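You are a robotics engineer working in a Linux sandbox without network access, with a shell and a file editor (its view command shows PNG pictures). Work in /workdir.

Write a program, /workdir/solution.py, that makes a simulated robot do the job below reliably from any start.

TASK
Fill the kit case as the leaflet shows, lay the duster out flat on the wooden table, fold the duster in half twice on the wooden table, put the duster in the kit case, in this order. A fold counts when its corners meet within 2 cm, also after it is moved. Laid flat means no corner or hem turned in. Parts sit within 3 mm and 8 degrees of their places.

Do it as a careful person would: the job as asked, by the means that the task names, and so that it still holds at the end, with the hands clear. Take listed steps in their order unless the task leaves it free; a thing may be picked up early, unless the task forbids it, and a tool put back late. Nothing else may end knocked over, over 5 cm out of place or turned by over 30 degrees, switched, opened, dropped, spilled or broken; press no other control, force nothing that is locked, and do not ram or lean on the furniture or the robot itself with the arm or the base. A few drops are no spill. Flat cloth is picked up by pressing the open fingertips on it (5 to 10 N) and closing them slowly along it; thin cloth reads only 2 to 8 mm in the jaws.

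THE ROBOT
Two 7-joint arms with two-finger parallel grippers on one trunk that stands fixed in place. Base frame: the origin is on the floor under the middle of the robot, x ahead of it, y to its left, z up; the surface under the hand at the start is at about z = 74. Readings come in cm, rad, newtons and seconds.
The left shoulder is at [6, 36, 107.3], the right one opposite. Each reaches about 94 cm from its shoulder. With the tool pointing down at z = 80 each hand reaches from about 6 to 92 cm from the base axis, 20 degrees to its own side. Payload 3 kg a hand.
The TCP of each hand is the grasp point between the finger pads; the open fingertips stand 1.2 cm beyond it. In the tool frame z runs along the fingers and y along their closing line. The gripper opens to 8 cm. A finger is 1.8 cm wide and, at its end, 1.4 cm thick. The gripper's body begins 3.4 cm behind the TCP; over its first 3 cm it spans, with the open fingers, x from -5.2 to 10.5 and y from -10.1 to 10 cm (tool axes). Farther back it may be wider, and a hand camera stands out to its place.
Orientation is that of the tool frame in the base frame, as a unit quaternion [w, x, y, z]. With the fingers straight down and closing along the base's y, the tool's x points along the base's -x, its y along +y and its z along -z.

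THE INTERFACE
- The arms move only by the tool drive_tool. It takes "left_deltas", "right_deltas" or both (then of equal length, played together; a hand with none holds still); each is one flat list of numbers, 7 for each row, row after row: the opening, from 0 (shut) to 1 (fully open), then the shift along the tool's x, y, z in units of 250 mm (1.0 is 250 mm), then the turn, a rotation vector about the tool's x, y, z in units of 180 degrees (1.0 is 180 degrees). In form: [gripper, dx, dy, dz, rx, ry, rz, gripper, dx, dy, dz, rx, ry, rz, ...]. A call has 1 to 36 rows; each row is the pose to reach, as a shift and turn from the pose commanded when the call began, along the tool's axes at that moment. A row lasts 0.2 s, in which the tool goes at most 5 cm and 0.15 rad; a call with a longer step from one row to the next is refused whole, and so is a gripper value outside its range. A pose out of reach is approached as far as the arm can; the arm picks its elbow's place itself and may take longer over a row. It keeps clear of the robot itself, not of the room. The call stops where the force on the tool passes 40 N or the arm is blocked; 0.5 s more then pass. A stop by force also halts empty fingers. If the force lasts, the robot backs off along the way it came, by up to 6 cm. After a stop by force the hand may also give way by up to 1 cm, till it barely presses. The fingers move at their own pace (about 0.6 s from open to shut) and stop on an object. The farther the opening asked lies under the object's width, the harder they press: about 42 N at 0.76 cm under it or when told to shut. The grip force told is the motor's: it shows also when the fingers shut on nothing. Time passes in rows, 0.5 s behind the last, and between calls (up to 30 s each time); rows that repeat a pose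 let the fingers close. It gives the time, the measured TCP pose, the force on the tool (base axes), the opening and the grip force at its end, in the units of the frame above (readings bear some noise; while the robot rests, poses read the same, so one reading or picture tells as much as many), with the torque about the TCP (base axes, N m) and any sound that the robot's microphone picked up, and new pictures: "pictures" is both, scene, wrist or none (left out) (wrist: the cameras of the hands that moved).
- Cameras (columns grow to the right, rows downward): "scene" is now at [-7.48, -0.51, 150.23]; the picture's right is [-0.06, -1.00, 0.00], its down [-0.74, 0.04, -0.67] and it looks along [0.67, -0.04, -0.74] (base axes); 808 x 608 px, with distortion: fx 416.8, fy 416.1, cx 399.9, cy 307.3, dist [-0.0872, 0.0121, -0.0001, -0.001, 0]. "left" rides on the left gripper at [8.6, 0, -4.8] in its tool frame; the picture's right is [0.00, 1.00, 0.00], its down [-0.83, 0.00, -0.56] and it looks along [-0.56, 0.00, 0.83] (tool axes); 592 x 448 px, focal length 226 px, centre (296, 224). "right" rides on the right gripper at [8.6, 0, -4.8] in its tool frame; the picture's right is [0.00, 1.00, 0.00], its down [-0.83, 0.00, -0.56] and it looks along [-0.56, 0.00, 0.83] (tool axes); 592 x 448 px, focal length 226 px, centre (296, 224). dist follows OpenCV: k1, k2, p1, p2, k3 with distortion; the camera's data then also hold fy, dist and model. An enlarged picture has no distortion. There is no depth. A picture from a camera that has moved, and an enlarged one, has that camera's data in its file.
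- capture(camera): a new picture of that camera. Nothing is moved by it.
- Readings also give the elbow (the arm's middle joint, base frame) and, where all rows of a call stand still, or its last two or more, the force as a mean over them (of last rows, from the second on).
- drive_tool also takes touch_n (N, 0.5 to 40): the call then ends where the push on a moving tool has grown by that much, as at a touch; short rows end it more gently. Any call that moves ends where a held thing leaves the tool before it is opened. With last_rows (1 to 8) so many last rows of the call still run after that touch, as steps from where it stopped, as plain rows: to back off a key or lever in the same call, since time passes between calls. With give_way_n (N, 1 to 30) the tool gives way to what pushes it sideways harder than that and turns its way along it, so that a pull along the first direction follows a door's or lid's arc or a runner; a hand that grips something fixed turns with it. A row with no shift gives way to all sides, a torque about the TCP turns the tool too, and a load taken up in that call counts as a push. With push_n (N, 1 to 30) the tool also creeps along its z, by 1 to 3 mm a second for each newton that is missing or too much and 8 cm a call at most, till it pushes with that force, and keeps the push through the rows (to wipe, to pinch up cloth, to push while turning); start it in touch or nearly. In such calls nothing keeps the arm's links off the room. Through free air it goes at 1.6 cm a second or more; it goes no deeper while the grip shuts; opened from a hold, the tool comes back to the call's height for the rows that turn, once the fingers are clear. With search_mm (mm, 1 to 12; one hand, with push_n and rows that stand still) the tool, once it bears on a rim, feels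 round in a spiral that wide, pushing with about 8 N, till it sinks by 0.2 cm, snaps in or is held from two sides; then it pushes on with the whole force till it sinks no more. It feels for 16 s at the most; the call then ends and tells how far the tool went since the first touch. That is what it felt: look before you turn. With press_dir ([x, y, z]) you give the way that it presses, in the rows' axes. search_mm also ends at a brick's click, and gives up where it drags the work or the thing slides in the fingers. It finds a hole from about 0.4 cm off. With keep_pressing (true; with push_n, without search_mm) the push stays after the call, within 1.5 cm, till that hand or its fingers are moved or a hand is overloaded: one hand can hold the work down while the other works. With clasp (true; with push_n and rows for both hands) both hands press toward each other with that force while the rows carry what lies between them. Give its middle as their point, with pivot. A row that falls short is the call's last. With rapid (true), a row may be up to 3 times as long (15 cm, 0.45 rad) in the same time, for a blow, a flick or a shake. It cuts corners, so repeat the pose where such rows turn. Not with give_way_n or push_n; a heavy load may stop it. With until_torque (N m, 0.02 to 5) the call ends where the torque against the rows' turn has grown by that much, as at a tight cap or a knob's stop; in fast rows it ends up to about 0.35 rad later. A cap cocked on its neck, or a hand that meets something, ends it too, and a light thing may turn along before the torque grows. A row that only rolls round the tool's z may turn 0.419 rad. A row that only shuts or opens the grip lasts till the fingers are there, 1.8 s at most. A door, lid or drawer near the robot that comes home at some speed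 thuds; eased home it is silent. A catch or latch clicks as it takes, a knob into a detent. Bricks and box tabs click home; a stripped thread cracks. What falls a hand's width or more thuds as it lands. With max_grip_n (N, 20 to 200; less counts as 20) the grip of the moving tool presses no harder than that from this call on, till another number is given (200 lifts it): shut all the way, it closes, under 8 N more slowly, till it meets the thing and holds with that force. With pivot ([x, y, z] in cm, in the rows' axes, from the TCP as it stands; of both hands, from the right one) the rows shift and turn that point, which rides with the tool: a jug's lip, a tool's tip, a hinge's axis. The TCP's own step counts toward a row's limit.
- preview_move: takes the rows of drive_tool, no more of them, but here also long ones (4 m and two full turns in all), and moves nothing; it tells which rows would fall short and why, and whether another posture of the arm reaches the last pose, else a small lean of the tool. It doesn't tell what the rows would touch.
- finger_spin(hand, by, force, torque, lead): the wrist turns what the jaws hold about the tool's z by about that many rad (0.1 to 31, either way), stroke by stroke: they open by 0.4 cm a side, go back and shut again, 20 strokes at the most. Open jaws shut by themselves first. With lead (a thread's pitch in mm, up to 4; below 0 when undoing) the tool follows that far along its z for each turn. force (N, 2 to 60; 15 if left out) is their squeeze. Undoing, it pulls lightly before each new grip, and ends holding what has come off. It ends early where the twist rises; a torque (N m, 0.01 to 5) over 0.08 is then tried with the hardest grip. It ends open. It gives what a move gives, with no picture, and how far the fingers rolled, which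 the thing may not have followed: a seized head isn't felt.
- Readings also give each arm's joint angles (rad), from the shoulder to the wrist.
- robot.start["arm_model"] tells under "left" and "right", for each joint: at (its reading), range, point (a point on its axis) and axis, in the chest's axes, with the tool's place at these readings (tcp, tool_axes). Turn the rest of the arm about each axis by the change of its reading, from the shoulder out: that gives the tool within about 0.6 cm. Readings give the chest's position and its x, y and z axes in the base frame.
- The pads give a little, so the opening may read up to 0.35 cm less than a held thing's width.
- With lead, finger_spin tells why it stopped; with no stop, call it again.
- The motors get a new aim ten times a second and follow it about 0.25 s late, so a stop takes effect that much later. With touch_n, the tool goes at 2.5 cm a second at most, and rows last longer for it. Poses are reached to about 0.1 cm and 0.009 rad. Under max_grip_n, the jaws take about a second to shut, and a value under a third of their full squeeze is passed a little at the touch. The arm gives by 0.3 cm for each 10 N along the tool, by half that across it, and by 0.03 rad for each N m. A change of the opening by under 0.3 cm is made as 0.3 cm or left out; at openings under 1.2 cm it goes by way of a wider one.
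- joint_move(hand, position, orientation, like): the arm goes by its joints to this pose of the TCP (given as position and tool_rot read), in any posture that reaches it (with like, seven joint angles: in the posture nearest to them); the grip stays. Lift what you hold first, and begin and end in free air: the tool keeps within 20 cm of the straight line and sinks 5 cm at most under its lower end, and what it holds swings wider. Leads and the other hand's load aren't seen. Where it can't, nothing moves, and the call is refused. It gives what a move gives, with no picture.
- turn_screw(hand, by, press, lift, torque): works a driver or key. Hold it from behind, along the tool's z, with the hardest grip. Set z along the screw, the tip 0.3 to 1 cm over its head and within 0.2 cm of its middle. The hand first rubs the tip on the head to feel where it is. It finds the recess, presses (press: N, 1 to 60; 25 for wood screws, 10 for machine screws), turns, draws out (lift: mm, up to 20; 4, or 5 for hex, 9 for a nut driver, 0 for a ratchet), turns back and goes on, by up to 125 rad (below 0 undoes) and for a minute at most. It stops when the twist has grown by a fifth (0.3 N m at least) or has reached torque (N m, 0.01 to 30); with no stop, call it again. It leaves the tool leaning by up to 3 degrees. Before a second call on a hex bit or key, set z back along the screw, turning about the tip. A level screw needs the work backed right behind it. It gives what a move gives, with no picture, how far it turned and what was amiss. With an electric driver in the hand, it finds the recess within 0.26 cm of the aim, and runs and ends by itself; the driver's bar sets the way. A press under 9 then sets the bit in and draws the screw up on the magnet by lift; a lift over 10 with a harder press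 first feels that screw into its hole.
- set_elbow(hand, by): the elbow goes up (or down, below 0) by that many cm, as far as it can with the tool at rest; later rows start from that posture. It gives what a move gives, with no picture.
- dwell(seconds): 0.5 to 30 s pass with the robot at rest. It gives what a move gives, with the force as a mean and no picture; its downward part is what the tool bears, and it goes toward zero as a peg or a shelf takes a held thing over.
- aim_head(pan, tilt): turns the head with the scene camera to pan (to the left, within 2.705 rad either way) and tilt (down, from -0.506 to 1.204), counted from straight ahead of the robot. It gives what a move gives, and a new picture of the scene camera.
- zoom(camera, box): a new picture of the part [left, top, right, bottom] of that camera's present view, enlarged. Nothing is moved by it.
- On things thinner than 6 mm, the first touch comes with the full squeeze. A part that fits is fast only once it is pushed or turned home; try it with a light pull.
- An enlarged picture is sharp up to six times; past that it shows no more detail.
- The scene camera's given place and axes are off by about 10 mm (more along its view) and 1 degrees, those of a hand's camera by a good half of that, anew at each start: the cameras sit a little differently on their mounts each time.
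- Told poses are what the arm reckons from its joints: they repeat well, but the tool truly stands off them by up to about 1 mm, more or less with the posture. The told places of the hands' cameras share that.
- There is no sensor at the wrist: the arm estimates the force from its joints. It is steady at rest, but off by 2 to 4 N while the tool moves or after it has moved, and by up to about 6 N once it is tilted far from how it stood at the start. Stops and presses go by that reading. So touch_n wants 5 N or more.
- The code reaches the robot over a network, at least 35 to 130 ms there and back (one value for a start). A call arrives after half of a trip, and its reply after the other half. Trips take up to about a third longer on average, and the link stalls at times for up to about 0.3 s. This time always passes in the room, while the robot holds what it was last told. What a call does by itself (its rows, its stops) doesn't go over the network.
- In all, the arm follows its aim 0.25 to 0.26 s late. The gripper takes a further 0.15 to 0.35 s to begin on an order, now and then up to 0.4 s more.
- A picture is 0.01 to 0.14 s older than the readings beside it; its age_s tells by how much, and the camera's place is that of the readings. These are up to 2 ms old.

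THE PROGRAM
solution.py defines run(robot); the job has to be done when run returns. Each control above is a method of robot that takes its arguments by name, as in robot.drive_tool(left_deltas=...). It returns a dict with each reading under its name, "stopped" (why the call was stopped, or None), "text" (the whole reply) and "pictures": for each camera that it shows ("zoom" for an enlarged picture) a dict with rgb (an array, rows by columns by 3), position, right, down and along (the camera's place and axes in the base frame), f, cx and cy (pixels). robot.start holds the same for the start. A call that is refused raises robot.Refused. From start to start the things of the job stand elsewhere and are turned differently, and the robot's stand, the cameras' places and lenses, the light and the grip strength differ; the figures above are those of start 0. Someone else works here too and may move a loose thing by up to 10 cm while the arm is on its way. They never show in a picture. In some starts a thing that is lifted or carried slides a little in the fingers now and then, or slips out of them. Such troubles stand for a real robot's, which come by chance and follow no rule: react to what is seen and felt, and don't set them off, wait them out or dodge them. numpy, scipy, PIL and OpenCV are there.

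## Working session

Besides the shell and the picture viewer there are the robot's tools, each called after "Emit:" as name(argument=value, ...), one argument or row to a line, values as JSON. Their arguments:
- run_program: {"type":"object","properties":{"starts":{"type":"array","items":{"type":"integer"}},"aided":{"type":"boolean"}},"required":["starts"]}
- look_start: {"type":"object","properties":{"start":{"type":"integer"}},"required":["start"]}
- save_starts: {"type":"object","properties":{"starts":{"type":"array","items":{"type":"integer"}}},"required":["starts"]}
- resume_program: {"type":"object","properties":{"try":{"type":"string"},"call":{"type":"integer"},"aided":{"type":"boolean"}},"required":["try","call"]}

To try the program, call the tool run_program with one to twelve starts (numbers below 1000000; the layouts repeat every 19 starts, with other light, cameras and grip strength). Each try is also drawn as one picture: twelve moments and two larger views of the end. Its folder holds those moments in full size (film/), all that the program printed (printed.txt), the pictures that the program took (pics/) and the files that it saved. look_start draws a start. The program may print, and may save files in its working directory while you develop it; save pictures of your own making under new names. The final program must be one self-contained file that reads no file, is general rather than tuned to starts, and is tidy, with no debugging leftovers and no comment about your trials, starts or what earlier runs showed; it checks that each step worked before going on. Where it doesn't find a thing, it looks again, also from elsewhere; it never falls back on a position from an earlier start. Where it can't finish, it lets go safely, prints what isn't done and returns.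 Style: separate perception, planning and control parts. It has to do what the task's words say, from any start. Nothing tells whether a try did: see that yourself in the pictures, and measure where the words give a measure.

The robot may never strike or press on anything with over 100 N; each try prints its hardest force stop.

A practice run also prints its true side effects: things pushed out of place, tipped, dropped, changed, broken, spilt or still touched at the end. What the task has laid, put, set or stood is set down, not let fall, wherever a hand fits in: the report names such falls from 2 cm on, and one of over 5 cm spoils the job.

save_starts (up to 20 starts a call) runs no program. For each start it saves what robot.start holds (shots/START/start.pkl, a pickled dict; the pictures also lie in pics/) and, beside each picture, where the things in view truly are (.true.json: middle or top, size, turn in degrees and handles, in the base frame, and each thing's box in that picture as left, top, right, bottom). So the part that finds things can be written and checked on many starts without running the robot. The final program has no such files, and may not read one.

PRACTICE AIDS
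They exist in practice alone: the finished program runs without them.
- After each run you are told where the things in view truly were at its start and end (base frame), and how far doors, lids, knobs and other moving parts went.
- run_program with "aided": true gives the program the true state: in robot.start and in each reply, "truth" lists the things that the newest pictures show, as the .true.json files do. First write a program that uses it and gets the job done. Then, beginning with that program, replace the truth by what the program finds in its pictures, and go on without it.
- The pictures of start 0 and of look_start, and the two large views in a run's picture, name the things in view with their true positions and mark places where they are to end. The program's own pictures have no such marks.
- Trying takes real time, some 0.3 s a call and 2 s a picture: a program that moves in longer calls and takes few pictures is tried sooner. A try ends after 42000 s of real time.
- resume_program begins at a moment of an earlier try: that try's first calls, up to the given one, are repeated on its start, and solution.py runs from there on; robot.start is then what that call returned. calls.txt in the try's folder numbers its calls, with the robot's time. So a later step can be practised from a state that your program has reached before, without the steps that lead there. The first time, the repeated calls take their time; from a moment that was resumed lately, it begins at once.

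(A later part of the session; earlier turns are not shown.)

```bash
cd /workdir && cat src/p_duster.py
```

```text
class DusterWork:
    """Lays the duster flat, folds it twice and puts it in the case."""
    HOLDING = 0.08                   # the least opening that shows cloth between the pads
    FOUR_LAYERS = (0.37, 0.75)       # the openings between which they hold all of the folded duster

    def __init__(self, place):
        self.place, self.arms, self.eyes, self.table = place, place.arms, place.eyes, place.table
        self.planner = DusterPlanner(place.table, place.case)
        self.arms.obstacles = self.planner.obstacles
        self.seen_at = self.table.left - 26
        self.trailing = 0.0          # 1 if the far hem trailed when the duster was last laid, -1 if the near

    # ---- looking

    def sheet_in(self, picture, z):
        table = self.table
        plan = Plan(picture, (table.front - 5, table.right), (table.back, table.left), z, 0.125)
        on_case = np.all(np.abs(self.place.case.local(plan.places)) < CASE_HALF + 1, axis=-1)
        return Sheet(plan, np.where(on_case, 0.3, 0.2))

    def take_view(self):
        """Takes a hand right above where the duster was seen, and the other aside; returns the first."""
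        table = self.table
        hand = "left" if self.seen_at > self.planner.case_side else "right"
        view = pulled_into_reach(hand, Pose((table.front + 15, max(self.seen_at, table.right + 22), 116), 0, 20))
        aside = Pose((table.front + 4, np.clip(view.position[1] - 42, table.right + 20, -25), 110))
        step = {"left": view, "right": aside} if hand == "left" else {"left": self.place.park("left"), "right": view}
        if not self.place.go(step, opening=FULL_OPENING):
            return None
        for tangled in filter(self.arms.is_tangled, HANDS):
            self.arms.untangle(tangled, step[tangled])
        return hand

    def look(self, z=TABLE_Z + 0.2):
        """The duster's outline at height z, seen from right above it."""
        elsewhere = [self.place.case.middle[1], self.planner.lane - 10, self.planner.lane + 30]
        for _ in range(8):
            hand = self.take_view()
            picture = hand and self.eyes.look(hand)
            sheet = picture and self.sheet_in(picture, z)
            if not (sheet and sheet.found):
                self.seen_at = elsewhere.pop() if elsewhere else self.seen_at
            elif abs(sheet.middle[1] - self.seen_at) > 12:
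                self.seen_at = sheet.middle[1]
            else:
                outline = np.c_[sheet.outline, np.full(len(sheet.outline), z)]
                closer = self.sheet_in(self.eyes.enlarge(hand, picture, outline, 2.0), z)
                return closer if closer.found else sheet
        raise Unfinished("the duster can't be found")

    # ---- taking and letting go

    def holds(self, hand):
        return self.arms.opening[hand] == 0 and self.arms.width(hand) > self.HOLDING

    def press(self, rows, openings, push, **options):
        """Drives through short steps with the fingertips pressed down; True unless that is stopped."""
        down = np.mean([-UP @ pose.axes for pose in rows[0].values()], axis=0)
        return self.arms.send(rows, openings, push_n=push, press_dir=down.tolist(), **options)

    def press_shut(self, pinches, more):
        """Presses the open fingertips on the cloth and closes them along it."""
        now = self.arms.poses(pinches)
        shares = (1, 1, 1, 1, 0.85, 0.7, 0.55, 0.4, 0.2, 0, 0)
        rows = [{hand: pose.shifted(pose.axes[:, 1] * 0.03 * (k % 2)) for hand, pose in now.items()}
                for k in range(len(shares))]
        openings = [{hand: pinch.opening * share for hand, pinch in pinches.items()} for share in shares]
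        if not self.press(rows, openings, max(pinch.push for pinch in pinches.values()) + more, max_grip_n=30):
            self.arms.jaws(pinches, 0.0)

    def sweep_shut(self, hands):
        """Lowers the open fingertips till they touch, and closes them without pressing."""
        for hand in hands:
            self.arms.shift([hand], UP * -1.1, pace=0.12, touch_n=5)
        self.arms.jaws(hands, 0.0, 4, max_grip_n=200)

    def pinch(self, pinches, more=0.0, in_turn=False):
        """Pinches the cloth, with both hands at once or one after the other; False if they can't get there."""
        start = {hand: pose.shifted(UP * 0.55) for hand, pose in poses_of(pinches).items()}
        if in_turn:
            start["right"] = start["right"].shifted(UP)
        if not self.place.approach(start, {hand: pinch.opening for hand, pinch in pinches.items()}):
            self.planner.refused += poses_of(pinches).items()
            return False
        pressed = {hand: pinch for hand, pinch in pinches.items() if pinch.push}
        if in_turn:
            self.press_shut({"left": pressed.pop("left")}, more)
            self.arms.shift(["right"], -UP)
        if pressed:
            self.press_shut(pressed, more)
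        swept = [hand for hand, pinch in pinches.items() if not pinch.push]
        if swept:
            self.sweep_shut(swept)
        self.arms.shift(pinches, UP * 0.6, max_grip_n=200)
        return True

    def take(self, pinches, in_turn=False):
        """Pinches up the cloth, once more with a hand that comes up empty; True if all hands hold it."""
        if len(pinches) == 1:
            self.place.make_room_for(*pinches)
        if self.pinch(pinches, 0.0, in_turn):
            empty = {hand: pinch for hand, pinch in pinches.items() if not self.holds(hand)}
            if not empty or (self.pinch(empty, 3.0) and all(self.holds(hand) for hand in pinches)):
                self.planner.refused = []
                return True
        self.release(pinches)
        return False

    def release(self, hands, opening=7.0):
        self.arms.jaws(hands, opening, 3)
        self.arms.rise(hands, 82, pace=2.5)

    def carry(self, steps, pace):
        """Takes the duster through steps; if that fails, lowers it on the table and lets go."""
        arms = self.arms
        if arms.move(*steps, pace=pace) and all(self.holds(hand) for hand in steps[-1]):
            return True
        holding = [hand for hand in HANDS if self.holds(hand)]
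        spot = np.array([self.table.front + 12, self.planner.lane + 5])
        if len(holding) == 2:
            pair = Pair(arms.poses())
            arms.move(*pair.swing(spot, 92, 92), pair.step(spot, PINCH_Z + 1.5), pace=2.5)
        elif holding:
            self.place.make_room_for(*holding)
            arms.rise(holding, 100)
            arms.move(*({hand: leaned_into_reach(hand, Pose(at(spot, z), WRIST_MIDDLE[hand])) for hand in holding}
                        for z in (105, PINCH_Z + 3)), pace=2.5)
        self.release(holding or HANDS)
        self.seen_at = spot[1]
        return False

    # ---- laying flat

    def drag_out(self, sheet, tips):
        """Hangs the duster from the first tip in reach and draws it along the table.

        Returns where that tip ends, if the duster was drawn out in full.
        """
        for hand, tip in itertools.product(HANDS, tips):
            pinches = cheapest(self.planner.pinches(hand, sheet, tip))
            if pinches:
                break
        else:
            raise Unfinished("the duster lies out of reach")
        steps = self.planner.drag(hand)
        up = leaned_into_reach(hand, pinches[0].pose.raised_to(92 if hand == "left" else 112))
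        if not (self.take({hand: pinches[0]}) and self.carry([{hand: up}], 3.5) and self.carry(steps[:1], 3.5)
                and self.carry(steps[1:], 2.5)):
            return None
        head = self.arms.pose(hand).position[:2]
        self.release([hand], 4.0)
        self.seen_at, self.trailing = head[1] - 18, 0.0
        return head if hand == "left" else None

    def spread(self, plan):
        arms = self.arms
        if self.take(plan.pinches) and self.carry(plan.lift(), 3.5):
            arms.move(plan.stretched(), pace=0.3, touch_n=6)
            if self.carry(plan.lay(Pair(arms.poses()).span - 0.9), 2.0):
                self.release(HANDS)
                self.seen_at, self.trailing = plan.lane, -plan.way

    def hem_plans(self, sheet, most):
        """Plans to lay the duster by a hem; the one that trailed when it was last laid lies best."""
        rated = [(cost + (0.5 - self.trailing) * ((a.place + b.place) / 2 - sheet.middle)[0] / 8, (a, b))
                 for cost, a, b in hems(sheet) if cost < most]
        return filter(None, (self.planner.spread(sheet, a, b, True) for a, b in cheapest(rated)[:4]))

    def stroke(self, presses, shifts):
        """Presses fingertips on the cloth, and slides them with it."""
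        if len(presses) == 1:
            self.place.make_room_for(*presses)
        openings = {hand: press.opening for hand, press in presses.items()}
        if self.place.approach({hand: pose.shifted(UP * 0.9) for hand, pose in poses_of(presses).items()}, openings, 81):
            now, longest = self.arms.poses(presses), max(map(np.linalg.norm, shifts.values()))
            shares = np.r_[np.zeros(5), np.linspace(0, 1, min(3 + int(longest / 0.7), 30)), 1]
            self.press([{hand: pose.shifted(shifts[hand] * share) for hand, pose in now.items()} for share in shares],
                       [openings] * len(shares), presses["left"].push)
            self.arms.rise(presses, 81, pace=2.0)

    def smooth(self, sheet):
        """Draws the corners of a nearly flat duster out, two at a time."""
        for presses, shifts in self.planner.smoothing(sheet):
            self.stroke(presses, shifts)
        self.trailing = 0.0

    def unfold(self, sheet):
        """Takes the duster by the top layer of its near corners, to undo folds that went wrong."""
        self.planner.peeling, self.trailing = True, -1.0
        plan = next(self.hem_plans(sheet, 3), None) if sheet.area > 450 else None
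        head = self.spread(plan) if plan else self.drag_out(sheet, [sheet.tip_near(sheet.quadrilateral()[2])])
        self.planner.peeling = False
        return head

    def lay_flat(self, head=None):
        """Draws the duster out, lays it by its hems and smooths it; returns the plan for its first fold."""
        best, idle, near, smoothed = 0.0, 0, 0, [0.0]
        for _ in range(30):
            sheet = self.look()
            near += sheet.area > 1030
            if sheet.area > 1060 and sheet.shortfall() < min(0.7 + 0.07 * near, 1.2):
                plan = self.planner.first_fold(sheet.quadrilateral(), self.trailing)
                if plan:
                    return plan
            if (sheet.area > max(970, min(smoothed[-1] + 15, 1060)) and sheet.bluntness() < 2.2
                    and len(smoothed) < 3):
                self.smooth(sheet)
                smoothed.append(sheet.area)
                continue
            best, idle = (sheet.area, 0) if sheet.area > min(best + 50, 950) else (best, idle + 1)
            tips, plans = likely_corners(sheet), self.hem_plans(sheet, 9 if head is None else -4)
            if head is not None and tips:
                tip = sheet.tip_near(head)
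                tips.sort(key=lambda other: -dist(other.place, tip.place))
                plans = itertools.chain(plans, [self.planner.spread(sheet, tip, kite_flank(sheet, tip), False)])
            elif idle > 1:
                plans = itertools.islice(plans, 1, max(4 - idle, 1))
            plan, head, smoothed = next(plans, None), None, [0.0]
            if plan:
                self.spread(plan)
            else:
                head = self.drag_out(sheet, tips[:4] + [sheet.tip_at(sheet.outline[:, 0].argmin())])
                best, idle = 0.0, 0
        raise Unfinished("the duster won't lie flat")

    # ---- folding

    def fold(self, plan, in_turn=False):
        """Lays the duster down doubled and pushes its crease over; returns its outline then."""
        if not (plan and self.take(plan.pinches, in_turn) and self.carry(plan.lift(), 2.2)
                and self.carry(plan.lay(), 1.6)):
            return None
        shares, now = np.linspace(0, 1, 7)[1:], self.arms.poses()
        self.arms.send([{hand: pose.shifted(share * np.array([4.5, 0, 0.1])) for hand, pose in now.items()}
                        for share in shares], [dict.fromkeys(HANDS, share * plan.parting) for share in shares])
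        self.arms.shift(HANDS, np.array([1.0, 0, 5]), pace=1.5)
        self.seen_at, self.trailing = plan.centre[1], 0.0
        return self.look()

    # ---- putting it away

    def slide_to_edge(self, square):
        """Draws the folded duster along the table till its corners overhang; returns its outline then, or None."""
        for _ in range(4):
            if not square.is_quarter():
                break
            if abs(self.planner.overhang(square) - Scoop.OVERHANG) < 0.6:
                return square
            slide = self.planner.slide(square)
            if slide:
                self.stroke({"left": slide[0]}, {"left": slide[1]})
            square = self.look()
        return None

    def scoop(self, plan):
        """Takes the overhanging corners; True if the jaws hold four layers. Else they leave them as they were."""
        arms, (above, *way) = self.arms, plan.way_in()
        if not (self.place.go(above, opening=FULL_OPENING) and arms.can_reach(way)):
            return False
        if arms.move(way[0], pace=0.5, touch_n=10) and arms.move(*way[1:], pace=0.7):
            arms.play(plan.closing())
            if self.FOUR_LAYERS[0] < arms.width("right") < self.FOUR_LAYERS[1]:
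                return True
            arms.play(plan.closing()[::-1])
            arms.move(*way[::-1], pace=0.7, opening=FULL_OPENING)
        arms.move(above, pace=1.5)
        return False

    def stow(self, square):
        """Takes the folded duster by its corners and lays it in the tray; returns its outline then."""
        square = self.slide_to_edge(square)
        self.place.make_room_for("right")
        plan = square and next(filter(self.scoop, self.planner.scoops(square)), None)
        if plan:
            over, *lay = self.planner.stow(plan)
            if self.carry(plan.lift() + [over], 2.0) and self.carry(lay, 1.4):
                self.arms.play(self.planner.leave(plan))
                self.seen_at = self.place.case.middle[1]
                return self.look(TRAY_Z + 0.4)
        return self.look()

    def run(self):
        """Goes through the steps, and begins anew from the flat duster where one of them goes wrong."""
        head = None
        for _ in range(8):
            sheet = self.fold(self.lay_flat(head))
            line = sheet and sheet.middle_line()
            if line:
                sheet = self.fold(self.planner.second_fold(*line), in_turn=True) or self.look()
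                if sheet.is_quarter():
                    sheet = self.stow(sheet)
                    if self.planner.is_stowed(sheet):
                        return
            head = self.unfold(sheet) if sheet and sheet.area < 650 else None
        raise Unfinished("the duster won't stay folded")
```

```bash
cd /workdir && cat src/h_plan_duster.py
```

```text
PINCH_Z = TABLE_Z + FINGERTIP + 0.2
HALF_FOLD = DUSTER_SIDE / 2


class Pinch:
    """Where open fingertips close on the cloth: pressed on it, or with no `push`, from either side of it."""

    def __init__(self, site, yaw, pitch, opening, push=7.0, floor=TABLE_Z):
        tips = Pose((0, 0, 0), yaw, pitch).place([0, 0, FINGERTIP])
        self.pose = resting(Pose(at(site, 0) - tips, yaw, pitch), opening, floor + 0.15)
        self.opening, self.push = opening, push

    def shifted(self, shift):
        other = copy.copy(self)
        other.pose = self.pose.shifted(shift)
        return other

    def fingertips(self):
        """The corners of the two fingertips' ends."""
        half = self.opening / 2
        return self.pose.place([[[x, side * y, FINGERTIP] for x in (-0.9, 0.9) for y in (half, half + 1.4)]
                                for side in (-1, 1)])


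def poses_of(pinches):
    return {hand: pinch.pose for hand, pinch in pinches.items()}


class Pair:
    """Two hands that hold the duster between them, and move as one."""

    def __init__(self, step):
        across = (step["left"].position - step["right"].position)[:2]
        self.middle = (step["left"].position + step["right"].position)[:2] / 2
        self.span = float(np.linalg.norm(across))
        self.turn = wrap(bearing(across) - 90)
        self.angles = {hand: unwound(hand, step[hand]).angles - [self.turn, 0, 0] for hand in HANDS}

    def eased(self, share, lean):
        """The pair with its hands turned along the held edge by a share, and leaning toward the robot."""
        pair = copy.copy(self)
        pair.angles = {hand: np.array([yaw - share * wrap(yaw, 180), -lean * np.sign(heading(yaw)[0]), 0])
                       for hand, (yaw, _, _) in self.angles.items()}
        return pair

    def step(self, middle, z, span=None, turn=0.0):
        half = heading(90 + turn) * (self.span if span is None else span) / 2
        return {hand: leaned_into_reach(hand, Pose(at(middle + SIDE[hand] * half, z),
                                                   *self.angles[hand] + [turn, 0, 0]))
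                for hand in HANDS}

    def can_turn(self, middle, turn=0.0):
        """Whether both wrists get to this turn without unwinding."""
        return all(abs(self.angles[hand][0] + turn - WRIST_MIDDLE[hand]
                       - bearing(pose.position - SHOULDER[hand])) < 150
                   for hand, pose in self.step(middle, 100, None, turn).items())

    def swing(self, middle, low, high, turn=0.0):
        """Steps that lift the duster straight up to `low`, then carry and turn it on the way up."""
        return [self.step(self.middle + (middle - self.middle) * share, low + (high - low) * share ** 0.7,
                          None, self.turn + (turn - self.turn) * share) for share in np.linspace(0, 1, 6)]


def landed(step):
    """The step with the hands so low that their fingers can just open."""
    return {hand: resting(pose, 7.0, TABLE_Z + 0.45) for hand, pose in step.items()}


class Spread:
    """A plan to hold the duster up taut by two tips, and to draw it down on the table.

    Its lower edge lands at x = `first`, and the hands end at x = `last`.
    """

    def __init__(self, pinches, pair, lane, first, last, drop):
        self.pinches, self.pair, self.lane, self.first, self.last = pinches, pair, lane, first, last
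        self.way = np.sign(last - first)
        self.touch_z = PINCH_Z + drop
        self.hang = np.array([min(first, last) + (12 if self.way > 0 else 20), lane])

    def lift(self):
        return Pair(poses_of(self.pinches)).swing(self.hang, 90, self.touch_z + 2.5)

    def stretched(self):
        pair = Pair(poses_of(self.pinches))
        return pair.step(self.hang, self.touch_z + 2.5, min(pair.span + 14, 44))

    def lay(self, span):
        first, last, way, z = self.first, self.last, self.way, self.touch_z
        slope = np.linspace((first + way * 3.5, z - 2), (last - way * 1.5, PINCH_Z + 1.5), 4)
        steps = [self.pair.step((x, self.lane + max(span - 31, 0) / 2), height, span)
                 for x, height in ((first, z + 2.5), (first + way * 0.5, z), *slope, (last, PINCH_Z))]
        return steps[:-1] + [landed(steps[-1])]


class Fold:
    """A plan to lift the duster by its middle line, and to lay it down doubled round `centre`.

    The hanging halves are drawn in over the table's front edge, which brushes both backward.
    Where they bend on to the table, the layers shift against each other; so the hands lean
    forward, and bend them as much the other way.
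    """
    LEAN = 72

    def __init__(self, pinches, front, centre, stretch, parting):
        self.pinches, self.front, self.centre = pinches, front, centre
        self.parting = parting       # how far the fingers open as they push the crease over
        self.pair = Pair(poses_of(pinches))
        self.pair.span += stretch
        self.gathered = max(pinch.opening for pinch in pinches.values()) / 2

    def leaning(self, x, z):
        """A step in which the hands lean as far as the table and their reach let them."""
        upright = self.pair.step(np.array([x, self.centre[1]]), z)
        for lean in range(self.LEAN, -1, -3):
            step = {hand: pose.turned([0, 1, 0], lean) for hand, pose in upright.items()}
            if all(clearance([], pose, 0.0) > 0.8 and arm_stretch(hand, pose) < 70 for hand, pose in step.items()):
                break
        return step

    def lift(self):
        z = PINCH_Z + HALF_FOLD - self.gathered + 3.2
        return self.pair.swing(np.array([self.front + 5, self.centre[1]]), z, z) + [
            self.leaning(self.front + x, z) for x in (2, -0.5)]

    def lay(self):
        z = PINCH_Z + HALF_FOLD - self.gathered - 3.5
        end = self.centre + [HALF_FOLD / 2 - self.gathered + 0.7, 0]
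        places = [(self.front - 0.5, z), (self.front + 4, z),
                  *np.linspace((self.front + 9, z), (end[0], PINCH_Z + 0.9), 6)[:-1]]
        return [self.leaning(*place) for place in places] + [landed(self.pair.step(end, PINCH_Z))]


class Scoop:
    """A plan to take the folded duster by its four corners, which hang over the table's front edge.

    The right hand's fingers point along the bearing `way`, and down. One of them comes up
    under the corners, and the other closes down on them.
    """
    OVERHANG, ROLL = 2.7, 38

    def __init__(self, front, y, way):
        self.attitude = Pose((0, 0, 0), way + 90, 0, -self.ROLL)
        self.corner = np.array([front - 0.35 - 0.9 * abs(heading(way)[1]), y, TABLE_Z])
        self.pitch = -45 - way       # the hand's pitch when the duster's diagonal hangs plumb

    def step(self, under, up, opening=FULL_OPENING):
        """The step in which the lower fingertip is so far under the corners, and so far above the table."""
        fingertip = self.attitude.place([0, opening / 2, FINGERTIP])
        return {"right": self.attitude.moved_to(self.corner + [0, -under, up] - fingertip)}

    def way_in(self):
        return [self.step(*place) for place in ((-3, 6), (-3, -3), (1.7, -3), (2.0, -1.2), (2.9, 0.6))]

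    def closing(self):
        """(step, opening) with which the jaws shut, while the lower finger keeps its place under the cloth."""
        return [(self.step(2.9, 0.6 + (FULL_OPENING - opening) * 0.15, max(opening, 0.6)), opening)
                for opening in (*np.linspace(FULL_OPENING, 0.6, 9)[1:], 0.0)]

    def lift(self):
        """Steps that peel the duster off the table along its diagonal."""
        start, inward = self.closing()[-1][0]["right"].position, at(heading(-45), 0)
        return [{"right": leaned_into_reach("right", Pose(start + inward * along + UP * up, 45, pitch, roll))}
                for along, up, pitch, roll in ((2, 5, self.pitch / 2, -30), (7, 13, self.pitch, -15),
                                               (14, 26, self.pitch, 0))]


def hems(sheet):
    """(cost, tip, tip) of the stretches of the outline that may be hems, counter-clockwise."""
    ends = [sheet.tip_at(tip.index + way * int(run / OUTLINE_STEP - 3))
            for tip in sheet.tips if tip.crisp for way, run in zip((-1, 1), tip.runs)]
    ends = [end for end in ends if dist(end.place, sheet.tip_near(end.place).place) > 4]
    found = []
    for a, b in itertools.permutations(sheet.tips + ends, 2):
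        length, count = dist(a.place, b.place), (b.index - a.index) % len(sheet.outline)
        crisp = a.crisp + b.crisp
        if (DUSTER_SIDE - (14 if crisp else 7) < length < DUSTER_SIDE + 2.5
                and count * OUTLINE_STEP < 1.4 * length):
            blunt = sum(np.clip(tip.angle - 95, 0, 45) + max(75 - tip.angle, 0) / 2 for tip in (a, b))
            found.append((abs(length - DUSTER_SIDE) * (0.5 if crisp else 1) + blunt / 12 - 6 * crisp
                          + sheet.bulge(sheet.stretch(a.index, count)), a, b))
    return found


def likely_corners(sheet):
    """The tips: first those that stand out like the duster's own corners and lie near the robot."""
    return cheapest((max(tip.angle, 90) - 40 * tip.crisp - 4 * np.clip(min(tip.runs), 10, 20)
                     - 2 * dist(tip.place, sheet.middle) + tip.place[0], tip) for tip in sheet.tips)


def kite_flank(sheet, head):
    """The point on the side of the trailing end, after the duster was dragged by `head`."""
    spokes = sheet.outline - head.place
    reach = np.linalg.norm(spokes, axis=1)
    aside = np.abs(spokes @ perp(unit(spokes[reach.argmax()])))
    return sheet.tip_at(int(np.where(reach > min(DUSTER_SIDE, reach.max() - 3), aside, -1).argmax()))


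class DusterPlanner:
    """Works out where the hands take the duster, and where they lay it down."""

    def __init__(self, table, case):
        self.table, self.case = table, case
        self.obstacles = fixtures(table) + case_solids(case) + [
            Solid.box(case.place([ROW_X, 0], TABLE_Z), [3.0, 10.0, 10.0], about(UP, case.yaw))]
        self.case_side = case.place([CASE_HALF, CASE_HALF * [-1, 1]])[:, 1].max()
        self.lane = max(self.case_side + 20, 0.0)
        self.peeling = False         # whether only the top one of the duster's layers is to be taken
        self.refused = []            # (hand, pose) of pinches that the arms couldn't get to

    def allows(self, pinches):
        """Whether the hands fit at these pinches, with their fingertips on the table."""
        step = poses_of(pinches)
        if any(hand in step and dist(step[hand].position, pose.position) < 2
               and dist(step[hand].axes, pose.axes) < 0.15 for hand, pose in self.refused):
            return False
        return (all(self.table.holds(pinch.fingertips(), -0.3).all()
                    and is_free(self.obstacles, {hand: pinch.pose}, pinch.opening)
                    for hand, pinch in pinches.items())
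                and (len(step) < 2 or min(arms_gap({hand: pose.raised_to(z) for hand, pose in step.items()})
                                          for z in (PINCH_Z, 90)) > 0.6))

    def easiest(self, hand, pinches, shift=np.zeros(3)):
        """(cost, pinch) of the pinch that suits the arm best among those that fit, also when shifted; or None."""
        rated = sorted(((abs(pinch.pose.angles[1]) / 12 + strain(hand, pinch.pose), pinch) for pinch in pinches),
                       key=lambda choice: choice[0])
        return next(((cost, pinch) for cost, pinch in rated if self.allows({hand: pinch})
                     and (not shift.any() or self.allows({hand: pinch.shifted(shift)}))), None)

    def pinches(self, hand, sheet, tip):
        """(cost, pinch) of the ways to take a tip: best from either side of it, else along one of its edges."""
        half, pointed = np.radians(tip.angle / 2), tip.angle < 125
        depth = np.clip(2.1 / np.tan(half), 1.3, 3.5)
        ways = [(abs(skew) / 8, skew, depth, 0.55 * np.sign(skew) * np.sin(2 * half), 7.5 if pointed else 5.0)
                for skew in (0, -15, 15)]
        if pointed:
            along = 2.0 + 1.4 / np.tan(2 * half)
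            ways += [(5.0, side * (90 - tip.angle / 2), along * np.cos(half) + 1.4 * np.sin(half),
                      side * (along * np.sin(half) - 1.4 * np.cos(half)), 5.0) for side in (-1, 1)]
        if self.peeling:
            ways = [(abs(skew) / 15, skew, 4.0, 0.0, 4.5) for skew in (0, -20, 20)]
        choices = []
        for (cost, skew, inside, aside, opening), flip in itertools.product(ways, (0, 180)):
            for more in (0, 1, 2, 3.5, 5):
                site = tip.place + tip.inward * (inside + more) - perp(tip.inward) * aside
                choice = self.easiest(hand, (Pinch(site, bearing(tip.inward) + skew + flip, pitch, opening,
                                                   floor=self.case.floor(site)) for pitch in (0, -12, 12, -24, 24)))
                if choice:
                    choices.append((cost + more + choice[0] + (wrist_turn(hand, choice[1].pose) / 150) ** 2, choice[1]))
                    break
        for _, pinch in choices:
            if max(sheet.depth(corners).max() for corners in pinch.fingertips()) < 0.25:
                pinch.push = 0.0
        return choices

    def drag(self, hand):
        """Steps that hang the duster from one hand and draw it out along the table, to the left."""
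        x, y = max(self.table.front + 16, 46), np.clip(self.case_side + 10, -16, self.table.left - 52)
        places = ((x, y, 123), (x, y + 3, 118), (x, y + 24, 94), (x, y + 45, PINCH_Z + 1))
        if hand == "right":
            places = ((x - 4, self.lane - 5, 116), (x, self.lane, 100), (x, self.lane + 12, PINCH_Z + 2))
        return [{hand: leaned_into_reach(hand, Pose(place, WRIST_MIDDLE[hand]))} for place in places]

    def spread(self, sheet, a, b, is_hem):
        """The best plan to spread the duster from two tips, or None.

        A hem is laid with the same face up if that can be done, since turning it over twists its corners.
        """
        rated = []
        for behind, tips in ((False, (a, b)), (True, (b, a))):
            turn = wrap(bearing(tips[0].place - tips[1].place) - 90)
            choices = (self.pinches(hand, sheet, tip) if abs(turn) < 115 else [] for hand, tip in zip(HANDS, tips))
            for (first, left), (second, right) in itertools.product(*choices):
                askew = sum(abs(wrap(pinch.pose.yaw - turn)) for pinch in (left, right))
                rated.append((first + second + (turn / 70) ** 2 + askew / 120 + 3 * (behind and is_hem),
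                              ({"left": left, "right": right}, behind and is_hem)))
        middle, across = (self.table.front + 14, self.lane + 4), perp(unit(b.place - a.place))
        options = list(itertools.islice(
            ((pinches, away) for pinches, away in cheapest(rated)
             if Pair(poses_of(pinches)).can_turn(middle) and self.allows(pinches)), 10))
        plans = (self.fit_spread(pinches, away, abs((Pair(poses_of(pinches)).middle - a.place) @ across))
                 for pinches, away in options + [(pinches, False) for pinches, away in options[:3] if away])
        return next(filter(None, plans), None)

    def fit_spread(self, pinches, away, inset):
        """The plan that lays the duster between the table's edge and the leaflet, or None."""
        pair, front, inset = Pair(poses_of(pinches)), self.table.front, np.clip(inset, 1.2, 3.0)
        for ease, lane in itertools.product(((0, 0), (0.5, 0), (1, 0), (1, 12), (1, 22)),
                                            self.lane + np.array([0, 4, 8])):
            back = self.table.clear_to(lane - 19, lane + 19) - 0.7
            margin = np.clip(back - front - DUSTER_SIDE - 0.5, 1.7, 3.5)
            first, last = min(back, front + 42), front + margin + inset
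            if away:
                first, last = front - 4, front + margin + DUSTER_SIDE - inset
            plan = Spread(pinches, pair.eased(*ease), lane, first, last, DUSTER_SIDE - inset)
            steps = plan.lay(DUSTER_SIDE - 2.5)
            if all(plan.pair.can_turn(np.array([x, lane])) and is_free(self.obstacles, step, 7.0)
                   for x, step in ((last, steps[-1]), (first, steps[0]))) and all(
                       is_free(self.obstacles, step) for step in plan.lift()[1::2]):
                return plan
        return None

    def stroke(self, hand, site, shift):
        """The press of shut fingertips on a site, from which they are free to slide by `shift`; or None."""
        for yaws in ((0, 180), (30, -30, 60, -60, 90, -90)):
            choice = self.easiest(hand, (Pinch(site, yaw, pitch, 0.0, 6.0) for yaw in yaws
                                         for pitch in (0, 8, -8, 16, -16)), shift)
            if choice:
                return choice[1]
        return None

    def smoothing(self, sheet):
        """(presses, shifts) that draw the corners of a nearly flat duster out square, two at a time."""
        corners = sheet.quadrilateral()
        middle = corners.mean(0)
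        turn = np.mean([wrap(bearing(corner - middle) - 45, 90) for corner in corners])
        spokes = heading(turn - 45 + 90 * np.arange(4)).T
        tips = np.array([max(corner, sheet.outline[(sheet.outline @ spoke).argmax()], key=spoke.dot)
                         for corner, spoke in zip(corners, spokes)])
        square = spokes * (DUSTER_SIDE + 0.4) / np.sqrt(2)
        back = self.table.clear_to(middle[1] - 19, middle[1] + 19)
        middle[0] = min(max(middle[0], self.table.front + 1 + square[:, 0].max()), back - 1.5 - square[:, 0].max())
        shifts, strokes = middle + square - tips, []
        for way, ends in sorted(((1, [1, 0]), (-1, [2, 3])), key=lambda hem: hem[0] * shifts[hem[1], 0].sum()):
            pulls = {hand: np.array([way * max(way * shifts[k, 0], 0), shifts[k, 1], 0]) for hand, k in zip(HANDS, ends)}
            presses = {hand: self.stroke(hand, tips[k] - spokes[k] * 2.7, pulls[hand]) for hand, k in zip(HANDS, ends)}
            if all(presses.values()) and self.allows(presses):
                strokes.append((presses, pulls))
        return strokes

    def fit_fold(self, pinches, centre, half_width, stretch, parting):
        """The plan that lays the doubled duster round `centre`, if it and the hands have room there."""
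        plan = Fold(pinches, self.table.front, centre, stretch, parting)
        if (centre[1] - half_width > self.case_side + 1.5 and plan.pair.can_turn(centre)
                and all(is_free(self.obstacles, step, 3.0) for step in plan.lift()[-3:] + plan.lay())):
            return plan
        return None

    def first_fold(self, corners, trailing):
        """The plan for the flat duster with these corners, or None.

        The middle line is measured from the hem that trailed, since that one lies without slack.
        """
        ends = {}
        for hand, far, near in (("right", *corners[[0, 3]]), ("left", *corners[[1, 2]])):
            slack = np.clip(DUSTER_SIDE - dist(far, near), 0, 1.2)
            ends[hand] = (far + near) / 2 + unit(near - far) * trailing * slack / 2
        across = unit(ends["left"] - ends["right"])
        choices = {hand: self.easiest(hand, (Pinch(end - SIDE[hand] * across * 1.3, bearing(-SIDE[hand] * across),
                                                   pitch, 5.5) for pitch in (0, 8, 14)))
                   for hand, end in ends.items()}
        pinches = {hand: choice[1] for hand, choice in choices.items() if choice}
        spots = cheapest((abs(x - max(14, 50 - self.table.front)) + abs(y - 4) / 2, (x, y))
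                         for x in (12.5, 14, 16, 18, 20, 22) for y in (1, 4, 7, 10, 13))
        if len(pinches) < 2 or not self.allows(pinches):
            return None
        for margin, (x, y) in itertools.product((2.0, 0.8), spots):
            centre, half = np.array([self.table.front + x, self.lane + y]), np.array([HALF_FOLD / 2, 0])
            if all(self.second_fold(centre + off + half, centre + off - half)
                   for off in margin * np.array([[1, -1], [1, 0.6], [-0.6, 0]])):
                plan = self.fit_fold(pinches, centre, HALF_FOLD, 0.0, 3.0)
                if plan:
                    return plan
        return None

    def second_fold(self, crease, hem):
        """The plan for the strip, from the middles of its crease and of its hems, or None.

        The hands lean outward, so that their fingertips bite with an edge and gather both layers.
        """
        inward = unit(crease - hem)
        for lean in (18, 14, 10):
            pinches = {"left": Pinch(hem + inward * 1.7, bearing(inward), -20, FULL_OPENING, 9.0),
                       "right": Pinch(crease - inward * 1.55, bearing(-inward), -lean, 6.8, 9.0)}
            for x, y in itertools.product((15, 13.5), (2, 5, -1, 8)) if self.allows(pinches) else ():
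                centre = np.array([self.table.front + x, self.lane + y])
                plan = self.fit_fold(pinches, centre, HALF_FOLD / 2 + 3, 0.8, FULL_OPENING)
                if plan:
                    return plan
        return None

    def overhang(self, square):
        """How far the folded duster's four corners stand out over the table's front edge."""
        return self.table.front - square.quadrilateral()[2, 0]

    def slide(self, square):
        """(press, shift) with which the left hand draws the folded duster's corners over the edge, or None."""
        corners = square.quadrilateral()
        near, shift = corners[2:].mean(0), np.array([self.overhang(square) - Scoop.OVERHANG, 0, 0])
        site = near + unit(corners[:2].mean(0) - near) * 6.2
        choice = self.easiest("left", (Pinch(site, 0, pitch, 6.5, 5.0) for pitch in (0, 8, 16)), shift)
        return choice and (choice[1], shift)

    def scoops(self, square):
        """The plans to take the folded duster by its overhanging corners, the best first."""
        return [Scoop(self.table.front, square.quadrilateral()[2, 1], way) for way in (-58, -64, -70)]

    def in_tray(self, along, up, pitch, roll, opening=0.0):
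        """A step over the tray's diagonal, in which the hand keeps as much of its pitch as it has room for."""
        place = self.case.place(TRAY_MIDDLE + heading(-45) * along, TRAY_Z + up)
        poses = [leaned_into_reach("right", Pose(place, self.case.yaw + 45, less, roll))
                 for less in np.linspace(pitch, 0, 8)]
        return {"right": max(poses, key=lambda pose: min(clearance(self.obstacles, pose, opening), 0.6))}

    def stow(self, scoop):
        """Steps that lay the hanging duster in the tray, from its far right corner to its near left."""
        return [self.in_tray(along, up, scoop.pitch, roll) for along, up, roll in (
            (9, 28, 0), (9, 22, 0), (3, 17, -8), (-3, 10.5, -15), (-6.8, 5, -15), (-7.2, 2.7, -15))]

    def is_stowed(self, sheet):
        """Whether this is the outline of the duster lying neatly folded on the tray's floor."""
        inside = np.abs(self.case.local(sheet.outline) - TRAY_MIDDLE) < TRAY_HALF + 0.5
        return bool(inside.all()) and sheet.is_quarter()

    def leave(self, scoop):
        """(step, opening) with which the upper finger lays the held corners over, and the hand leaves the tray."""
        places = [*np.linspace((-7.2, 2.7, -15, 0), (-10, 4.4, -10, 4), 7)[1:],
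                  *np.linspace((-10, 4.4, -10, 4), (-12, 9, 0, 4), 6)[1:]]
        return [(self.in_tray(along, up, scoop.pitch / 2, roll, opening), opening) for along, up, roll, opening in places]
```

```bash
cd /workdir && cat src/k_arms.py src/m_place.py
```

```text
# =====================================================================================
# Control
# =====================================================================================

class Unfinished(Exception):
    """A part of the job can't be done."""


class Arms:
    """Moves the hands through steps in the base frame and keeps the latest readings."""
    ROWS, ROW_TURN = 36, 7.2

    def __init__(self, robot):
        self.robot = robot
        self.readings = dict(robot.start)
        self.opening = {hand: self.width(hand) for hand in HANDS}
        self.obstacles = []
        self.stopped = None

    def pose(self, hand):
        return unwound(hand, Pose.read(self.readings, hand))

    def poses(self, hands=HANDS):
        return {hand: self.pose(hand) for hand in hands}

    def width(self, hand):
        return self.readings[hand + "_gripper_width"]

    def force(self, hand):
        return np.array(self.readings[hand + "_ft_force"])

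    def is_at(self, step):
        return all(dist(self.pose(hand).position, pose.position) < 1.2
                   and np.linalg.norm(turn_between(self.pose(hand).axes, pose.axes)) < 0.06
                   for hand, pose in step.items())

    def deltas(self, rows, openings):
        """The robot's form of steps, each with an opening for every hand."""
        deltas = {}
        for hand, now in self.poses(rows[0]).items():
            turn, deltas[hand + "_deltas"] = np.zeros(3), []
            for row, opening in zip(rows, openings):
                turn = continued(turn, turn_between(now.axes, row[hand].axes))
                deltas[hand + "_deltas"] += map(float, (
                    np.clip(opening[hand] / FULL_OPENING, 0, 1),
                    *(row[hand].position - now.position) @ now.axes / 25, *turn / np.pi))
        return deltas

    def send(self, rows, openings, **options):
        """Drives through short steps in one call; True unless it is stopped."""
        self.readings.update(self.robot.drive_tool(pictures="none", **self.deltas(rows, openings), **options))
        self.opening.update(openings[-1])
        self.stopped = self.readings["stopped"]
        return not self.stopped

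    def move(self, *steps, pace=4.5, opening=None, **options):
        """Takes the hands through steps, `pace` cm a row; True if they arrive.

        The jaws go to `opening`, which may be a dict with a value for each hand.
        """
        hands = [hand for hand in HANDS if any(hand in step for step in steps)]
        for hand in hands:
            self.lift_elbow(hand)
        grip = {hand: self.opening[hand] if opening is None else opening for hand in hands}
        if isinstance(opening, dict):
            grip = {hand: opening[hand] for hand in hands}
        rows = interpolated(self.poses(hands), steps, pace, self.ROW_TURN)
        batches = (rows[first:first + self.ROWS] for first in range(0, len(rows), self.ROWS))
        return all(self.send(batch, [grip] * len(batch), **options) and self.is_at(batch[-1])
                   for batch in batches)

    def play(self, rows):
        """Drives through (step, opening) rows that lie close together; True unless that is stopped."""
        steps, openings = [self.poses(rows[0][0])], []
        for step, opening in rows:
            fine = interpolated(steps[-1], [step], 4.5, self.ROW_TURN)
            steps, openings = steps + fine, openings + [dict.fromkeys(step, opening)] * len(fine)
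        return self.send(steps[1:], openings)

    def can_reach(self, steps):
        """Whether the robot can take the way through these steps."""
        rows = interpolated(self.poses(), steps, 40.0, 70.0)[:self.ROWS]
        try:
            reply = self.robot.preview_move(**self.deltas(rows, [self.opening] * len(rows)))
        except self.robot.Refused:
            return False
        return "fall short" not in reply["text"]

    def can_follow(self, steps):
        """Whether the way through these steps is clear of the room, and the robot can take it."""
        moving = {hand for step in steps for hand in step}
        return all(arms_gap(step) > 0.5 and min(clearance(self.obstacles, step[hand], 0.0) for hand in moving) > 0.2
                   for step in interpolated(self.poses(), steps, 3.0, 10.0)[1:]) and self.can_reach(steps)

    def travel(self, goal, onward=(), opening=None):
        """Takes hands through free air to a step, one first if need be, provided they can go onward."""
        routes = [[goal]] + [[{hand: goal[hand]}, goal] for hand in goal if len(goal) > 1]
        route = next((route for route in routes if self.can_follow([*route, *onward])), None)
        return route is not None and self.move(*route, opening=opening)

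    def lift_elbow(self, hand):
        """Brings an elbow back up that has wandered aside, so that it stays clear of the room."""
        pose = self.pose(hand)
        aside = perp(unit((pose.place([0, 0, -20.7]) - SHOULDER[hand])[:2]))
        if pose.position[2] > 81 and abs((self.readings[hand + "_elbow"] - SHOULDER[hand])[:2] @ aside) > 9:
            with contextlib.suppress(self.robot.Refused):
                self.readings.update(self.robot.set_elbow(hand=hand, by=20))

    def is_tangled(self, hand):
        """Whether the upper arm or the forearm has rolled far from where it is with the elbow up."""
        joints = self.readings[hand + "_joint angles"]
        return max(abs(joints[2]), abs(joints[4])) > 1.2

    def untangle(self, hand, pose):
        """Takes an arm by its joints to a pose, with the elbow up and the wrist unwound."""
        azimuth = np.radians(bearing(pose.position - SHOULDER[hand])) * -SIDE[hand]
        roll = azimuth + np.radians(unwound(hand, pose).yaw) * SIDE[hand]
        x, y, z, w = Rotation.from_matrix(pose.axes).as_quat()
        with contextlib.suppress(self.robot.Refused):
            self.readings.update(self.robot.joint_move(
                hand=hand, position=pose.position.tolist(), orientation=[w, x, y, z],
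                like=[azimuth, -0.5, 0.0, 2.5, 0.0, 1.1, roll]))

    def jaws(self, hands, opening, rows=1, **options):
        """Opens or shuts the fingers, evenly over so many rows."""
        return self.send([self.poses(hands)] * rows,
                         [{hand: self.opening[hand] + (opening - self.opening[hand]) * (k + 1) / rows
                           for hand in hands} for k in range(rows)], **options)

    def shift(self, hands, shift, **options):
        return self.move({hand: self.pose(hand).shifted(shift) for hand in hands}, **options)

    def rise(self, hands, z, **options):
        """Lifts those hands straight up that are lower than z."""
        low = {hand: leaned_into_reach(hand, pose.raised_to(z)) for hand, pose in self.poses(hands).items()
               if pose.position[2] < z - 0.5}
        return not low or self.move(low, **options)


class Eyes:
    """Takes pictures with the hands' cameras, corrected for their mounts and colour casts."""

    def __init__(self, robot):
        self.robot = robot
        self.mount = {hand: np.zeros(6) for hand in HANDS}
        self.gains = {}

    def corrected(self, hand, data):
        picture = Picture.read(data).remounted(self.mount[hand])
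        return picture.tinted(self.gains.setdefault(hand, wood_gains(picture)))

    def look(self, hand):
        return self.corrected(hand, self.robot.capture(camera=hand)["pictures"][hand])

    def enlarge(self, hand, picture, points, margin):
        """An enlarged picture of the points and their surroundings, which the present `picture` shows."""
        around = np.vstack([points + at(heading(angle) * margin * 1.4, 0) for angle in range(45, 360, 90)])
        return self.corrected(hand, self.robot.zoom(camera=hand, box=picture.box_round(around))["pictures"]["zoom"])


class Workplace:
    """The robot at its table: surveys it, and takes the hands about it."""
    LOOKOUTS = ((40, -34), (52, -18), (50, -48))
    RACK_VIEWS = {"right": ((-4, 2, 94, 0, 10), (-6, -2, 100, 70, 10), (-6, 3, 100, -80, 10)),
                  "left": ((-12, 20, 104, -30, 0), (-8, 24, 108, -90, 0), (-6, 24, 104, -140, 0))}
    CASE_VIEWS = ((6, -6, -90), (-3, -11, 0), (16, -6, -60), (-3, 16, 0), (-12, 0, -90))

    def __init__(self, robot):
        self.arms, self.eyes = Arms(robot), Eyes(robot)
        self.case = self.table = None

    # ---- getting about

    def park(self, hand):
        """A pose in which a hand is out of the other's way and view."""
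        if hand == "left":
            return Pose((34, 42, 112))
        return Pose((28, -42 if self.case is None else self.case.middle[1] - 13, 114))

    def make_room_for(self, hand):
        other = HANDS[1 - HANDS.index(hand)]
        if not self.arms.is_at({other: self.park(other)}):
            self.go({other: self.park(other)})

    def go(self, goal, onward=(), opening=None):
        """Takes hands to a step by a free way: directly, from above, or from their parking places."""
        arms = self.arms
        over = {hand: leaned_into_reach(hand, pose.raised_to(max(pose.position[2], 104)))
                for hand, pose in goal.items()}
        arms.rise(goal, min(88, *(pose.position[2] for pose in goal.values())))
        if arms.travel(goal, onward, opening):
            return True
        for retreat in (False, True):
            arms.rise(goal, 104)
            for hand in goal if retreat else ():
                arms.travel({hand: self.park(hand)})
                arms.untangle(hand, self.park(hand))
            if arms.travel(over, [goal, *onward], opening) and arms.move(goal):
                return True
        return False

    def approach(self, step, opening, height=84):
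        """Takes open hands down on a step from above."""
        above, near = ({hand: pose.raised_to(z(pose)) for hand, pose in step.items()}
                       for z in (lambda pose: height, lambda pose: pose.position[2] + 2.5))
        return (self.go(above, [step], opening) and self.arms.move(near, pace=3.0)
                and self.arms.move(step, pace=1.3))

    def hop(self, goal, opening=None):
        """Takes the right hand over the things on the table to a pose; True if it arrives."""
        start, middle = self.arms.pose("right"), self.case.place([-3, -4])
        for height in (94, 104):
            up, down = ([leaned_into_reach("right", higher) for higher in climb(
                self.table, pose, height - pose.position[2]) if pose.position[2] < height] for pose in (start, goal))
            leaving, coming = (leaned_into_reach("right", pose.moved_to(at(middle, height))) for pose in (start, goal))
            for detour in ([], [leaving], [coming], [leaving, coming]):
                steps = [{"right": pose} for pose in (*up, *detour, *down[::-1], goal)]
                if self.arms.can_follow(steps):
                    return self.arms.move(*steps, opening=opening)
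        return False

    # ---- surveying

    def case_views(self):
        """Pictures of the case and its surroundings, from one side after another."""
        for x, y, yaw in self.CASE_VIEWS:
            if self.hop(pulled_into_reach("right", Pose(self.case.place([x, y], 109), yaw, 5)), FULL_OPENING):
                yield self.eyes.look("right")

    def remeasure_case(self, picture, empty):
        """Takes up the place of the case from a picture; False if that doesn't show it."""
        rough, match = match_outline(picture.above_fingers(), self.case)
        case = match > 0.55 and refine_case(self.eyes.enlarge("right", picture, rough.rack_corners(), 1.0), rough, empty)
        self.case = case or self.case
        return bool(case)

    def find_case(self):
        for x, y in self.LOOKOUTS:
            self.go({"left": self.park("left"), "right": Pose((x, y, 114))})
            case, match = match_rack(self.eyes.look("right"), (x - 5, y - 41), (x + 60, y + 34),
                                     0.25, range(-30, 31, 5))
            if match > 0.7:
                return case
        raise Unfinished("the kit case can't be found")

    def overview(self):
        """Pictures of the whole table from both hands."""
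        x, y = self.case.middle
        self.go({"left": Pose((x - 3, y + 45, 116), 0, 5),
                 "right": pulled_into_reach("right", Pose((x, y + 3, 112), 0, 10))})
        return {hand: self.eyes.look(hand) for hand in HANDS}

    def rack_views(self, hand):
        """Traced pictures of the empty rack from several sides."""
        views = []
        self.make_room_for(hand)
        for x, y, z, yaw, pitch in self.RACK_VIEWS[hand]:
            pose = Pose(self.case.place([ROW_X + x, y], z), yaw, pitch)
            self.arms.move({hand: pulled_into_reach(hand, pose)})
            views.append(self.rack_view(hand, self.eyes.look(hand)))
        return views

    def rack_view(self, hand, picture):
        picture = self.eyes.enlarge(hand, picture, self.case.rack_corners(), 2.0)
        return picture, trace_rack(picture, self.case)

    def survey(self):
        """Finds the case and the table, and how the cameras sit on the hands."""
        for _ in range(3):
            self.eyes.mount = {hand: np.zeros(6) for hand in HANDS}
            self.case = self.find_case()
            overview = self.overview()
            views = {"right": [self.rack_view("right", overview["right"])] + self.rack_views("right"),
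                     "left": self.rack_views("left")}
            views = {hand: [view for view in views[hand] if view[1]] for hand in HANDS}
            if len(views["right"]) < 3 or len(views["left"]) < 2:
                continue
            right, self.case, misfit = calibrate(views["right"], self.case)
            left, _, other_misfit = calibrate(views["left"], self.case, fixed=True)
            self.eyes.mount = {"left": left, "right": right}
            self.table = Table([overview[hand].remounted(self.eyes.mount[hand]) for hand in HANDS])
            if self.table.found and max(misfit, other_misfit) < 0.04:
                self.arms.obstacles = fixtures(self.table) + case_solids(self.case)
                return
        raise Unfinished("the table and the case can't be measured")
```

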